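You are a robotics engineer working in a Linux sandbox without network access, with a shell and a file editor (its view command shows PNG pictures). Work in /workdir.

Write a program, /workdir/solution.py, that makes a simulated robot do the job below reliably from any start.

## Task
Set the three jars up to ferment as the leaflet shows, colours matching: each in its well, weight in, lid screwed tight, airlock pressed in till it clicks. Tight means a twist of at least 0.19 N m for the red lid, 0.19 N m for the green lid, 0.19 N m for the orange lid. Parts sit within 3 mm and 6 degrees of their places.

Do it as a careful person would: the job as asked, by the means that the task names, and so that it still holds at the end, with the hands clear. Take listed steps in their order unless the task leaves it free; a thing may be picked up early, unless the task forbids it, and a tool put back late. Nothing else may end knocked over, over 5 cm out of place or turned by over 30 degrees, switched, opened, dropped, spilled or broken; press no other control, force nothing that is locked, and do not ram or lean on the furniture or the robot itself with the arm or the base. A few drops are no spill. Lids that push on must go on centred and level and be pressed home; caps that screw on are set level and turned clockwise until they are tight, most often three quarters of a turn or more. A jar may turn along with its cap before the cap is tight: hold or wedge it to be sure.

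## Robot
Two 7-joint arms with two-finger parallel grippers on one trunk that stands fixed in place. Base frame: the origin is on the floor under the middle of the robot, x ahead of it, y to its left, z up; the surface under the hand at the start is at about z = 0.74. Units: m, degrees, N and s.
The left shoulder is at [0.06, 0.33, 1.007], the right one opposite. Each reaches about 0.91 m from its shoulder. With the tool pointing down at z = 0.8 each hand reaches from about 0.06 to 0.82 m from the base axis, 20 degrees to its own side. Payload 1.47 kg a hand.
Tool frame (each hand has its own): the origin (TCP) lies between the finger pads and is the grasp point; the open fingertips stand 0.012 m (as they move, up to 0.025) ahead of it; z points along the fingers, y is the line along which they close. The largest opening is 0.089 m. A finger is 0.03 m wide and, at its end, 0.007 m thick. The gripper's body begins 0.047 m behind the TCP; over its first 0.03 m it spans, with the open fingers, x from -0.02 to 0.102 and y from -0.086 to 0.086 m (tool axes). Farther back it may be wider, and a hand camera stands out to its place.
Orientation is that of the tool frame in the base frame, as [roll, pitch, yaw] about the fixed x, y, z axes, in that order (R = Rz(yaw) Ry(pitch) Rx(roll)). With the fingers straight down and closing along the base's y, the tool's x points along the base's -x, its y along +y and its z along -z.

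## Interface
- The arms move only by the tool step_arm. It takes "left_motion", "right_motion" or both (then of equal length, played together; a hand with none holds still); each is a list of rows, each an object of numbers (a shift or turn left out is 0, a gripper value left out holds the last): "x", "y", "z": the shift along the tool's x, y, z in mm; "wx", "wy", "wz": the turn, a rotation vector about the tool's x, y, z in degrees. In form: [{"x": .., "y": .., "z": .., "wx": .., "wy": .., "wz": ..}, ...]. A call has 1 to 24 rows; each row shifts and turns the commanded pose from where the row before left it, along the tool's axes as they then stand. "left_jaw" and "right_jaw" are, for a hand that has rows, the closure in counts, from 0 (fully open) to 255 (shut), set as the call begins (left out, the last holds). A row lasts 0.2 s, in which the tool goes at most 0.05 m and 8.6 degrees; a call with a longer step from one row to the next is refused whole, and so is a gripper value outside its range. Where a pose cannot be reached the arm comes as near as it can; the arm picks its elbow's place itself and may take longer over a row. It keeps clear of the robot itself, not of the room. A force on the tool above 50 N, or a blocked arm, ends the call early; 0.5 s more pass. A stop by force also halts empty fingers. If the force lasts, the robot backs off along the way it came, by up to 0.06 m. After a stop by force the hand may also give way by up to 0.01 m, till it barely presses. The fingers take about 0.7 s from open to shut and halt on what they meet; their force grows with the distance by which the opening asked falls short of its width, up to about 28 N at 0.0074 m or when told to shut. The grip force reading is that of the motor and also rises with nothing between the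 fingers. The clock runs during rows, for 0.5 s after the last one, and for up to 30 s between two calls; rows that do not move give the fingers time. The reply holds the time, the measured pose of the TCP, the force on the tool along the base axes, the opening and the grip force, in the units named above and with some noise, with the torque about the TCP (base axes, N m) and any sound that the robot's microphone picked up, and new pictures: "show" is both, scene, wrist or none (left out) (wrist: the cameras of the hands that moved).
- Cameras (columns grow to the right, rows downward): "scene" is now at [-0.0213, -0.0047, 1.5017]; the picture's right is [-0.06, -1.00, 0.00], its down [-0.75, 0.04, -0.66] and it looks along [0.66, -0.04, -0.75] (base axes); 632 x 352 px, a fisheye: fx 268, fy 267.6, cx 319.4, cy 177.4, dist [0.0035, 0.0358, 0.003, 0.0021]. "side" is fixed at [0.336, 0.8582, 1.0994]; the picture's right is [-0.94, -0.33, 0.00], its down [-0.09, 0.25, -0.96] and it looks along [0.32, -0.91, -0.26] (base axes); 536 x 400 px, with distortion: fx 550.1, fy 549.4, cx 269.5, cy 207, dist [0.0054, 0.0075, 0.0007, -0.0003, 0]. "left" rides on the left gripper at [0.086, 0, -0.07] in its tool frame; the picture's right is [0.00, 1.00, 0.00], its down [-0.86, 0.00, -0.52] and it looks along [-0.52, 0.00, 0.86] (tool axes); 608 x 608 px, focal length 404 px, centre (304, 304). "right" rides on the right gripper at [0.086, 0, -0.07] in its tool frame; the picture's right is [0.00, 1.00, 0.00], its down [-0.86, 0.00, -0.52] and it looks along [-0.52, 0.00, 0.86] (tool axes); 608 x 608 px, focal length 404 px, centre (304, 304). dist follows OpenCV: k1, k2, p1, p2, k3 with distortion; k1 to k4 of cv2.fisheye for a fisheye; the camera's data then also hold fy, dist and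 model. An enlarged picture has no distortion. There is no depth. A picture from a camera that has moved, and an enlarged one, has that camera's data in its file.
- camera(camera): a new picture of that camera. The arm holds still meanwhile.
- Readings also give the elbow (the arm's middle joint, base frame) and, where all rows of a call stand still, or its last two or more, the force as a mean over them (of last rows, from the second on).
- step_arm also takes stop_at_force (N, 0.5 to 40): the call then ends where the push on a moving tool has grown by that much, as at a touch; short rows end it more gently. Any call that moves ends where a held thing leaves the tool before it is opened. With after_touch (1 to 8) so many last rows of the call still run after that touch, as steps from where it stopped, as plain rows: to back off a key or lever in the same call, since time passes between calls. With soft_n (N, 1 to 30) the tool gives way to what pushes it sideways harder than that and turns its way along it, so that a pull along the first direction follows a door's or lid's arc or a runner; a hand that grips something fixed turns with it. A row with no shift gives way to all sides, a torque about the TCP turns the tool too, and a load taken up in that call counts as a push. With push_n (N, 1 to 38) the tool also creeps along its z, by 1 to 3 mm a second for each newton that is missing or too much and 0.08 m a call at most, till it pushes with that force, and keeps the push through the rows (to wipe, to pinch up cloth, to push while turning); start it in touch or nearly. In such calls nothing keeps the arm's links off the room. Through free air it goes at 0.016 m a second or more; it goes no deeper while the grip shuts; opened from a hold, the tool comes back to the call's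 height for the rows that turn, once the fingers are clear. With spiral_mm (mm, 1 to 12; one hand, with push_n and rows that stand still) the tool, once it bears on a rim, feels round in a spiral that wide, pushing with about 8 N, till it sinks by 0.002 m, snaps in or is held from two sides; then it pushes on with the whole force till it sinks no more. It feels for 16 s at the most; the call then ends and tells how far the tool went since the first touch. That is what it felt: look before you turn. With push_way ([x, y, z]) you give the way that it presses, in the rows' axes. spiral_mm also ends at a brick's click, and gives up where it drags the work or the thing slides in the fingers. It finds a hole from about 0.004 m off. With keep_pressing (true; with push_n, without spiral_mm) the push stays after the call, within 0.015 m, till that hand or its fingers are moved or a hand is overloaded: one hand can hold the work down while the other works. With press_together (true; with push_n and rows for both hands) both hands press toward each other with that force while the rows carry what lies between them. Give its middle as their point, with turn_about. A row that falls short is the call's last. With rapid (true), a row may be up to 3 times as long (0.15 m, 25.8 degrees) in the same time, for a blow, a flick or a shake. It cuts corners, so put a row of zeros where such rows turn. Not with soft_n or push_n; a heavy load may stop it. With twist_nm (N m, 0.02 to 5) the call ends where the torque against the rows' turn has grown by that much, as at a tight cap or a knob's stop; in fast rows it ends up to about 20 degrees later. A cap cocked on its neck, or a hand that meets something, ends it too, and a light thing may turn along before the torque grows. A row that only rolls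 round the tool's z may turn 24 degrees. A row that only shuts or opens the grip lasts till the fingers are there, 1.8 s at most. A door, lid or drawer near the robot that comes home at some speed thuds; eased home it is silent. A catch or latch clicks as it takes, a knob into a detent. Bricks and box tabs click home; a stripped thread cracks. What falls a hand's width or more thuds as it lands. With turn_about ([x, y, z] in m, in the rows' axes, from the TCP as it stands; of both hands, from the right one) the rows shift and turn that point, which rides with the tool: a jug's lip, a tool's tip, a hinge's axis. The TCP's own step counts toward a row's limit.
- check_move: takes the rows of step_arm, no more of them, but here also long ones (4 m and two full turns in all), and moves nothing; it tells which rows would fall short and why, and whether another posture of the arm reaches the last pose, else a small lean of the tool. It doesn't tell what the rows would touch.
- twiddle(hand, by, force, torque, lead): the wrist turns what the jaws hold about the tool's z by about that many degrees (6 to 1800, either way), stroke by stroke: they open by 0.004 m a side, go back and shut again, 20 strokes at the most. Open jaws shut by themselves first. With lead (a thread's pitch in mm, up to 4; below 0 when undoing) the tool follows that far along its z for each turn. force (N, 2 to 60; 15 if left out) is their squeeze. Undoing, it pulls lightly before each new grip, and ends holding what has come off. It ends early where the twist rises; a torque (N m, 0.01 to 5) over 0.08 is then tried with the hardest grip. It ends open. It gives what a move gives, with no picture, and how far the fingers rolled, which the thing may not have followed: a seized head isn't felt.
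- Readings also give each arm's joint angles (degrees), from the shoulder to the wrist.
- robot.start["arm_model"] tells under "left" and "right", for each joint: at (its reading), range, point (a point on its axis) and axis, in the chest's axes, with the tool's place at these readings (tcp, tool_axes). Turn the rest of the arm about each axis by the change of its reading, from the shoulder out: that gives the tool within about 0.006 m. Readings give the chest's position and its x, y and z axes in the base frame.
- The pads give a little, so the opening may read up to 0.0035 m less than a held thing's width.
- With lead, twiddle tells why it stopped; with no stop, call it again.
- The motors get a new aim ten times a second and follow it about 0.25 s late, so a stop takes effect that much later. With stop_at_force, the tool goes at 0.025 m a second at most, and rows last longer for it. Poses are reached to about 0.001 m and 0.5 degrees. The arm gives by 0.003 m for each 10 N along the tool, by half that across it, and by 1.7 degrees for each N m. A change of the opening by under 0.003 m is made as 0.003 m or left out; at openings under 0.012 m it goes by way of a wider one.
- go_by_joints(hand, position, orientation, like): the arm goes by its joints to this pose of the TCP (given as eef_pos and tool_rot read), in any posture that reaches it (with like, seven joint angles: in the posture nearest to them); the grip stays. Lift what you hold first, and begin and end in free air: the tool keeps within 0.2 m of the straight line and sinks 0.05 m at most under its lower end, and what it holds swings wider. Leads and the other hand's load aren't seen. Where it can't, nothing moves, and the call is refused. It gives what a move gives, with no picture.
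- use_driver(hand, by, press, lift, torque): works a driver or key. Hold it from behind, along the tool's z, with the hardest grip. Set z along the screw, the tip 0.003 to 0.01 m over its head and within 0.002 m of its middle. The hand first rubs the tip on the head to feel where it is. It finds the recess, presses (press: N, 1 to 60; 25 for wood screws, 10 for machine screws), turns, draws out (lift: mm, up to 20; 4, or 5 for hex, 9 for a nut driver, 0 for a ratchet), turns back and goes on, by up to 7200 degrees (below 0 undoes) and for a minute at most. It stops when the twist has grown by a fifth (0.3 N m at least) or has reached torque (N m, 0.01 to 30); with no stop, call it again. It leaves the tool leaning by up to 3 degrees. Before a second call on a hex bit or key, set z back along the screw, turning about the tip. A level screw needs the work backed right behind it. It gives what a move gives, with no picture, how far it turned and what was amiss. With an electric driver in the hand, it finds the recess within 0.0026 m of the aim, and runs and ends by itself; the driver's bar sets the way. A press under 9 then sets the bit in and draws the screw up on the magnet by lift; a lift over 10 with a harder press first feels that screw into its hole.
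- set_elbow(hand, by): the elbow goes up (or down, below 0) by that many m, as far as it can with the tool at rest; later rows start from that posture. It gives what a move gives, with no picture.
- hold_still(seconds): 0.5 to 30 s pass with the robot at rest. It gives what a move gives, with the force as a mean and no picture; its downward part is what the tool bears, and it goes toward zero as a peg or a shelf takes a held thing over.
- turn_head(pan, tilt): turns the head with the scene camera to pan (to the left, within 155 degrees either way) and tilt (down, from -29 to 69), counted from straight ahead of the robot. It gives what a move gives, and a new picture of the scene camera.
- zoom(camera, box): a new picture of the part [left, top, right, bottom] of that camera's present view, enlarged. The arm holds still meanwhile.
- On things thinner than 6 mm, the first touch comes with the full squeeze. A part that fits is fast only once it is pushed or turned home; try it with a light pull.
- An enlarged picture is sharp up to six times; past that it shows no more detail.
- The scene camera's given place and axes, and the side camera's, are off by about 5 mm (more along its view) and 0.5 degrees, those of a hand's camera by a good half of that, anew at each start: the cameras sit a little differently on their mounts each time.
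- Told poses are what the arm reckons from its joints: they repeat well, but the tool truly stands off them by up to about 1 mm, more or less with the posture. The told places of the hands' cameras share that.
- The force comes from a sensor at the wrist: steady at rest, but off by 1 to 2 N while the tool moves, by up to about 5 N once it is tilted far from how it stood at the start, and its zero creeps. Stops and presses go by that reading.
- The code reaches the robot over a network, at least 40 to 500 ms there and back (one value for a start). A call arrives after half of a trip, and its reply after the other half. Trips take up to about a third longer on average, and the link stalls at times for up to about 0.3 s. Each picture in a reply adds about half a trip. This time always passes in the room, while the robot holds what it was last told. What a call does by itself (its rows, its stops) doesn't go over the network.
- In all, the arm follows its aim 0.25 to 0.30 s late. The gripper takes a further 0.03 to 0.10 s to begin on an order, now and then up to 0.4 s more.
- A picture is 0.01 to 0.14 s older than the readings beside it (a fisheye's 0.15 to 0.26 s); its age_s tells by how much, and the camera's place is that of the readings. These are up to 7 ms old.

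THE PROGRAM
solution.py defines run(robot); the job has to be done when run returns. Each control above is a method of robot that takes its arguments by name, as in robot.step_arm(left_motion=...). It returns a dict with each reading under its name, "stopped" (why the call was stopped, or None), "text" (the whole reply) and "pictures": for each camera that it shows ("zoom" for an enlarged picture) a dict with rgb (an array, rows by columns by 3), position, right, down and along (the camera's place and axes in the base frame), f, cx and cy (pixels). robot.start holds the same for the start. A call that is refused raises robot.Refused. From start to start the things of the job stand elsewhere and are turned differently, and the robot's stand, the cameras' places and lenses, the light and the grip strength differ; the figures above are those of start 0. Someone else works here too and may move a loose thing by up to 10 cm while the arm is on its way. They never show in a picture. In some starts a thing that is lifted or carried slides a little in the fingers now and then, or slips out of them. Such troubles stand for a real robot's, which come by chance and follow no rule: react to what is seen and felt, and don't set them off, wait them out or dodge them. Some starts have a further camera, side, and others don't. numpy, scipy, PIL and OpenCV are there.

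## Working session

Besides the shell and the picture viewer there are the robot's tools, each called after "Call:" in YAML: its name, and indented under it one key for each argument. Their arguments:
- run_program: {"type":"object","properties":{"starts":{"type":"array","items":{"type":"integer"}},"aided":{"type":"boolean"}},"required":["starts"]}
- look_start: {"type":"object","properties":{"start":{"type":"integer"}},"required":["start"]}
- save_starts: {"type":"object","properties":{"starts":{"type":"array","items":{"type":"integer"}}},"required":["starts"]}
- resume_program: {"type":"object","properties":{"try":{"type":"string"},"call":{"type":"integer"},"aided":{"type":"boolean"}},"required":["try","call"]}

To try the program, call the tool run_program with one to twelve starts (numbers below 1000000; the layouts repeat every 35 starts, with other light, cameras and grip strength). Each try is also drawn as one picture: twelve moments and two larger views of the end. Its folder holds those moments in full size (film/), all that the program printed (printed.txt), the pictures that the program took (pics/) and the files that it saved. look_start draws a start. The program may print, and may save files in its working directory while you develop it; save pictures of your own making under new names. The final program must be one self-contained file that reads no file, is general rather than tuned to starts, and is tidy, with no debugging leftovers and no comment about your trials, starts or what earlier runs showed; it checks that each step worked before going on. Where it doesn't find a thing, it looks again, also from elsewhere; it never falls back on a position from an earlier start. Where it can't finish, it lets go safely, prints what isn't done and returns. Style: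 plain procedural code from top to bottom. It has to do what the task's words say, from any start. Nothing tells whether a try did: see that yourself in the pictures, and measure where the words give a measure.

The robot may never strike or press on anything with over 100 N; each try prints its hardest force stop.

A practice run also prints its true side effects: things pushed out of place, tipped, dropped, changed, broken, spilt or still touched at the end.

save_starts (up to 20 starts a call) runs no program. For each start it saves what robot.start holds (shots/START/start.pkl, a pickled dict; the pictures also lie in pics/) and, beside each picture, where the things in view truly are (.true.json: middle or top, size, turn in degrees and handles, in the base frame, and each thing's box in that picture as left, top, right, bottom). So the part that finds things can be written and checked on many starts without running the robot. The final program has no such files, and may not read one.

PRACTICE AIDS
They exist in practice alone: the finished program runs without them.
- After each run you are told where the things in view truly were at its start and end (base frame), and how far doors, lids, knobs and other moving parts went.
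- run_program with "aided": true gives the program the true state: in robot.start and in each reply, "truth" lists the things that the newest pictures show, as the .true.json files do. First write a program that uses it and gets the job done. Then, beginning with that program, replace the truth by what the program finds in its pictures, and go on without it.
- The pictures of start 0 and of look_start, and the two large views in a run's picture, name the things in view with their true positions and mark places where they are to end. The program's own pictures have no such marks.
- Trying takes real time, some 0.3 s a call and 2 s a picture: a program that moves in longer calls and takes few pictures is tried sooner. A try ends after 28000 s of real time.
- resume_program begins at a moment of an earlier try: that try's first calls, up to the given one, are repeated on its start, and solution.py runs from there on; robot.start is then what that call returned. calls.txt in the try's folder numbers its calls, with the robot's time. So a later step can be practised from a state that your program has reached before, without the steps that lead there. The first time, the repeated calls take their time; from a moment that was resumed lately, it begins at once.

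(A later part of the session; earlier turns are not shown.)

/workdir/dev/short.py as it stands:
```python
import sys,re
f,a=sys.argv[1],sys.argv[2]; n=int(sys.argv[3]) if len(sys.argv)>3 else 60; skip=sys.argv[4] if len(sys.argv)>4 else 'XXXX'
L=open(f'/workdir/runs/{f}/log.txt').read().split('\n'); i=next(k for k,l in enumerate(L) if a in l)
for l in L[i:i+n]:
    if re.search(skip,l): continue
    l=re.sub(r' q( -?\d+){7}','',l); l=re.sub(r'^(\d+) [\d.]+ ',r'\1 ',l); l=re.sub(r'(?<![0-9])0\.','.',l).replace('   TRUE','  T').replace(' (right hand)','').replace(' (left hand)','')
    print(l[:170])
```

```bash
cd /workdir/dev; sed -n '/lid/,$p' e9.py | head -60; for r in 012_start1 012_start4; do grep -n -i "tq\|torque \[" ../runs/$r/log.txt | head -30 | cut -c1-150; done
```

```text
    if 'lid t' not in tag: PICS.append(dict(tag=tag,hand=h,pic=r['pictures'][h],truth=r['truth'],n=state['robot'].n)); log('SNAP',len(PICS)-1,tag)
def head(tag,box):
    r=call('zoom',camera='scene',box=box); PICS.append(dict(tag=tag,hand='scene',pic=r['pictures']['zoom'],truth=r['truth'],n=state['robot'].n)); log('SNAP',len(PICS)-1,tag)
def C(name,near=None): return np.array(true(name,near)['centre'])
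def well(c):
    b=true('jar board'); return np.array(b['centre'])+way(b['yaw'])*WELL_PITCH*(COLOURS.index(c)-1)
def work():
    for h in ('right','left'): swing_to(h,parking(h),bearing(h,parking(h)),0.0)
    call('turn_head',pan=0,tilt=48)
    head('head',[180,40,460,320]); head('headL',[170,90,350,270]); head('headR',[290,90,470,270])
    ALL=state['robot'].truth
    for h in ('right','left'):
        c=at(well('green'),0.97)+[-0.075,0.03*SIDE[h],0]; a=bearing(h,c)
        move(h,c+[0.0,0.12*SIDE[h],0],a,15); snap(h,'spin')
        for sp in (-120,0,120):
            move(h,c,a+sp,0,turn=8.4); snap(h,'spin')
        move(h,c,a,0,turn=8.4)
        if h=='right': park(h)
    h='left'; CAM=np.array([0.086,0,-0.07])
    def over(h,p,zs,tag,t=15,**o):
        t=max(t,least_lean(h,at(p,0.93)-0.05*way(bearing(h,p))))
        for z in zs: travel(h,at(p,z),bearing(h,p),t,1.02,CAM,**o) if z==zs[0] else move(h,at(p,z),point=CAM); snap(h,tag)
    for c in ('orange','green','red'):
        j=C(JN[c]); w=well(c); t=max(15,least_lean(h,at(j,0.90)),least_lean(h,at(w,0.94)))
        over(h,j,(1.06,1.02,0.99),'top jar '+c,gap=FULL_GAP)
        j=C(JN[c]); move(h,at(j,0.895),bearing(h,j),t); lower(h,0.815,TCP,6,step=0.01); snap(h,'jar low '+c)
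        set_gap(h,0); travel(h,at(w,0.935)-0.09*way(bearing(h,w)),bearing(h,w),t,0.935,step=0.03); snap(h,'jar held '+c)
        move(h,at(w,0.935)); lower(h,0.815,TCP,4); set_gap(h,FULL_GAP); lift(h,0.91)
        over(h,w,(1.06,1.02,1.0,0.985),'top well '+c); logtruth('jar')
    ws=sorted([np.array(t['centre']) for t in ALL if 'weight' in t['name']],key=lambda p:-p[1])
    tip=fingertip(KNOB_WIDTH)
    def fallen(h,name,near,**o):
        call('hold_still',seconds=2); snap(h,'fall'); call('camera',camera='scene'); p=C(name,near); logtruth(name)
        call('hold_still',seconds=3); call('camera',camera='scene'); p=C(name,p); logtruth(name)
        try: over(h,p,(1.02,0.93),'fallen '+name,t=20,gap=FULL_GAP)
        except Trouble as e: log(e)
        lift(h,0.93)
    for i,w in enumerate(ws):
        t=least_lean(h,at(w,0.9)); over(h,w,(0.98,0.9),'top weight',gap=0.04); w=C('glass weight',w)
        move(h,at(w,0.78),lean=t,point=tip); lower(h,0.757,tip,5); set_gap(h,0)
        if i==0:
            j=C(JN['red']); lift(h,0.885,tip); over(h,j,(1.02,),'top well held red',t=12); move(h,at(j,0.878),lean=least_lean(h,at(j,0.905),limit=0.638),point=tip)
            lower(h,0.8362,tip,3); set_gap(h,0.019); lift(h,0.88,tip); over(h,j,(1.06,1.02,1.0,0.985),'top weighted red'); logtruth('weight',JN['red'])
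        else:
            lift(h,0.885,tip); move(h,at((0.55,0.05+0.15*i),0.885),lean=10*i,point=tip); move(h,at((0.55,0.15*i),0.885),point=tip,gap=0.04,free=False,step=0.02); follow_reading(h,1); fallen(h,'glass weight',(0.55,0.15*i))
    for c in ('red','green'):
        j=C(JN[c]); t=max(15,least_lean(h,at(j,0.94))); travel(h,at(j,0.90),bearing(h,j),t,0.92,gap=FULL_GAP); lower(h,0.825,TCP,6,step=0.01); set_gap(h,0)
        if c=='red': travel(h,at((0.7,0.25),0.855),0,t,0.94); move(h,at((0.7,0.30),0.855),gap=FULL_GAP,free=False,step=0.02)
        else: travel(h,at((0.6,0.40),0.94),0,t,0.94); move(h,at((0.65,0.40),0.94),gap=FULL_GAP,free=False,step=0.02)
        follow_reading(h,1); lift(h,0.95); fallen(h,JN[c],None)
    park(h); h='right'; tip=fingertip(0.06)
    for i,c in enumerate(COLOURS):
        s=C(c+' lid'); over(h,s,(0.98,),'top lid '+c,gap=FULL_GAP); s=C(c+' lid'); move(h,at(s,0.78),lean=10,point=tip); lower(h,0.746,tip,6); set_gap(h,0)
        lift(h,0.885,tip); move(h,at((0.50,-0.45+0.13*i),0.885),lean=10+15*i,point=tip); move(h,at((0.50,-0.42+0.13*i),0.885),point=tip,gap=FULL_GAP,free=False,step=0.02); follow_reading(h,1); fallen(h,c+' lid',None)
    for i,c in enumerate(COLOURS):
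        s=C(c+' airlock'); over(h,s,(1.02,),'top airlock '+c,gap=0.055); s=C(c+' airlock'); t=max(20,least_lean(h,at(s,0.93))); move(h,at(s,0.87),lean=t); lower(h,0.825,TCP,5,step=0.01); set_gap(h,0)
        lift(h,0.95); move(h,at((0.6,-0.4+0.15*i),0.95)); move(h,at((0.6,-0.36+0.15*i),0.95),gap=0.06,free=False,step=0.02); follow_reading(h,1); fallen(h,c+' airlock',None)
    park(h); head('fell',[180,40,460,320]); head('fellL',[170,90,350,270]); head('fellR',[290,90,470,270]); logtruth('')
def run(robot):
    state['robot']=Proxy(robot); state['reading']=robot.start
```

```bash
cd /workdir; grep -l -i "torque" runs/*/solution.py | tr '\n' ' '; echo; for r in 007_start0 008_start0 008_start3; do echo $r; grep -n -i "torque" runs/$r/solution.py | cut -c1-200| head -8; done; python3 dev/short.py 011_start6 "torque grew" 30 'SNAP|TRUE|  torque \[' | cut -c1-130
```

```text
runs/004_start0/solution.py runs/005_start0/solution.py runs/006_start0/solution.py runs/007_start0/solution.py runs/008_start0/solution.py runs/008_start11/solution.py runs/008_start3/solution.py runs/009_start0/solution.py runs/009_start3/solution.py runs/009_start6/solution.py runs/009_start9/solution.py runs/010_start0/solution.py runs/010_start13/solution.py runs/010_start6/solution.py runs/011_start0/solution.py runs/011_start16/solution.py runs/011_start6/solution.py runs/012_start1/solution.py runs/012_start2/solution.py runs/012_start4/solution.py runs/012_start7/solution.py 
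007_start0
38:    if tag or extra: print(tag,h[0],S.get('n'),f(r[h+'_eef_pos']),'|',f(r[h+'_tool_rot']),'F',f(r[h+'_contact_force']),'T',f(r[h+'_wrist_torque']),'gap',r[h+'_finger_gap'],*extra)
102:            if r['right_wrist_torque'][2]>0.1: break
008_start0
38:    if tag or extra: print(tag,h[0],S.get('n'),f(r[h+'_eef_pos']),'|',f(r[h+'_tool_rot']),'F',f(r[h+'_contact_force']),'T',f(r[h+'_wrist_torque']),'gap',r[h+'_finger_gap'],*extra)
008_start3
38:    if tag or extra: print(tag,h[0],S.get('n'),f(r[h+'_eef_pos']),'|',f(r[h+'_tool_rot']),'F',f(r[h+'_contact_force']),'T',f(r[h+'_wrist_torque']),'gap',r[h+'_finger_gap'],*extra)
166 r .7341 -.1513 .8683 | -180.0 -.1 -15.0 F -.9 -.6 1.0 T -.03 .01 -.06 g .0601 stopped in row 13: the torque grew by the amount
168 r .7341 -.1513 .8683 | -180.0 -.1 -15.0 F -.3 -.2 .7 T .03 -.04 .0 g .0739
169 r .7342 -.1516 .8674 | -180.0 -.3 34.8 F -.3 -.9 .6 T .13 -.04 .01 g .0739
170 r .7343 -.1521 .8675 | -179.9 -.3 34.7 F .1 -1.2 .2 T .13 .0 .0 g .0601
171 r .7343 -.1521 .8675 | -179.9 -.3 34.7 F -1.7 -1.6 5.4 T .1 .16 .01 g .0601
172 r .7345 -.1511 .8676 | -179.9 -.1 31.3 F -1.5 -.4 5.5 T .08 .02 .19 g .0601
173 hold_still
174 r .7346 -.151 .8677 | -179.7 -.3 27.2 F -2.1 -.5 5.6 T .03 -.1 .23 g .0601
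175 hold_still
176 r .7342 -.1507 .8676 | -179.7 -.3 23.4 F -2.0 -.5 5.1 T .08 .05 .18 g .0601
177 hold_still
178 r .7344 -.1507 .8677 | -179.9 -.4 19.3 F -2.0 -1.0 5.9 T .05 .02 .27 g .0601
179 hold_still
180 r .7343 -.1506 .8677 | 179.8 -.3 15.3 F -1.7 -1.1 5.5 T -.04 -.01 .23 g .0601
181 hold_still
182 r .734 -.1504 .8678 | 179.8 -.2 11.5 F -2.3 -.4 5.9 T -.02 .05 .24 g .0601
183 hold_still
184 r .7341 -.1508 .8679 | 179.8 -.5 7.3 F .0 .3 6.3 T -.02 .08 .25 g .0597
185 hold_still
186 r .7341 -.1507 .8677 | 179.9 -.3 3.1 F -.7 -.1 5.7 T -.03 .06 .25 g .0597
187 hold_still
```

```bash
cd /workdir; for r in 010_start0 011_start16; do grep -B3 -A3 "left the tool" runs/$r/log.txt | cut -c1-330; echo; done; grep -h -i "heard" runs/*/log.txt | sed 's/.*heard/heard/' | cut -c1-60 | sort | uniq -c; python3 dev/short.py 011_start6 "airlock over red" 24 'SNAP|lid|jar' | cut -c1-130
```

```text
62 128.4 l 0.8308 0.2633 0.8295 | 179.9 -20.1 -4.8 F 0.2 -0.1 0.5 T 0.0 0.04 0.01 g 0.0889 q -1 58 11 58 -13 44 6
SNAP 20 jar low red
64 130.7 l 0.8308 0.263 0.8304 | 179.8 -20.1 -4.9 F -0.3 -0.7 0.3 T -0.05 -0.05 -0.01 g 0.0625 q -1 58 11 58 -13 44 5
65 133.1 l 0.8307 0.2627 0.9504 | 179.9 -20.1 -4.9 F 0.0 0.0 0.6 T -0.01 0.02 0.0 g 0.0 q 0 54 12 46 -11 60 4 heard: thud stopped in row 4 (left hand): the held thing left the tool; the commanded pose is now the measured one

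SNAP 24 weight low
79 124.6 l 0.5949 0.2757 0.7822 | -179.9 -0.1 -5.9 F 0.0 0.0 0.2 T 0.0 -0.02 0.0 g 0.0137 q -2 28 9 112 -6 40 4
80 126.4 l 0.5953 0.2758 0.9102 | -179.9 0.0 -5.9 F -0.1 0.0 -0.4 T 0.01 -0.01 0.0 g 0.0137 q -3 16 10 106 -3 57 2
81 128.2 l 0.633 0.0812 0.9092 | -179.9 -0.1 -23.4 F 0.3 0.4 0.3 T -0.05 0.03 -0.01 g 0.0 q 11 34 16 80 -10 66 5 stopped in row 6 (left hand): the held thing left the tool; the commanded pose is now the measured one

      2 heard: snap
     32 heard: thud
      1 heard: thud stopped in row 4 (left hand): the held thing lef
      1 heard: thud, thud
381 r .7144 .0586 .935 | -179.9 -20.2 30.6 F -.3 -.1 1.3 T .03 .06 .01 g .0323 stopped in row 9: the force on the tool changed by 
  T red airlock [.715, .058, .904] -53.0 1 [.862, .946]
383 r .7144 .0586 .9349 | -179.9 -20.3 30.6 F -.5 -.1 2.6 T .03 .05 .02 g .0323
384 r .7142 .0587 .9348 | -179.9 -20.3 30.6 F -1.1 -.2 4.6 T -.03 .06 .0 g .0323
385 r .7142 .0587 .9347 | -179.9 -20.3 30.6 F -1.2 -.4 5.9 T -.06 .12 .0 g .0323
386 r .7142 .0587 .9347 | -179.9 -20.4 30.6 F -1.5 -.7 6.8 T -.05 .11 .0 g .0323
387 r .714 .0589 .9274 | -179.8 -20.2 30.6 F -1.4 .4 .5 T .06 .03 .0 g .0323
388 r .7145 .0588 .9255 | -179.8 -20.1 30.6 F -1.8 -.4 1.2 T .07 .03 .01 g .0323
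389 r .7143 .0588 .924 | -179.8 -20.1 30.6 F -1.5 .1 .8 T .01 .06 -.01 g .0323
390 r .7139 .0589 .9224 | -179.8 -20.1 30.6 F -1.5 .2 1.0 T -.02 .08 -.02 g .0323
391 r .7143 .0589 .922 | -179.7 -20.1 30.6 F -2.4 -.1 2.9 T -.01 .11 -.02 g .0323
392 r .7139 .0589 .9219 | -179.8 -20.1 30.6 F -2.0 -.2 3.6 T .0 .16 -.01 g .0323
393 r .714 .059 .9217 | -179.7 -20.1 30.6 F -3.0 -1.2 6.0 T .05 .25 .02 g .0323
394 r .7139 .0591 .9217 | -179.7 -20.2 30.6 F -2.7 -1.2 6.4 T .03 .21 .01 g .0323
395 r .714 .0592 .9216 | -179.7 -20.4 30.6 F -2.9 -1.4 8.3 T .03 .23 .01 g .0323
396 r .7141 .0593 .9216 | -179.8 -20.4 30.6 F -3.4 -1.6 9.4 T .03 .22 .01 g .0323
  T red airlock [.715, .059, .891] -53.0 0 [.849, .932]
398 r .7141 .059 .9218 | -179.7 -20.4 30.5 F -.7 -.6 .7 T .06 -.05 .01 g .0548
399 r .7143 .0594 .9797 | 179.9 -20.2 30.7 F -.3 -.1 1.2 T -.02 .01 -.01 g .0548
```

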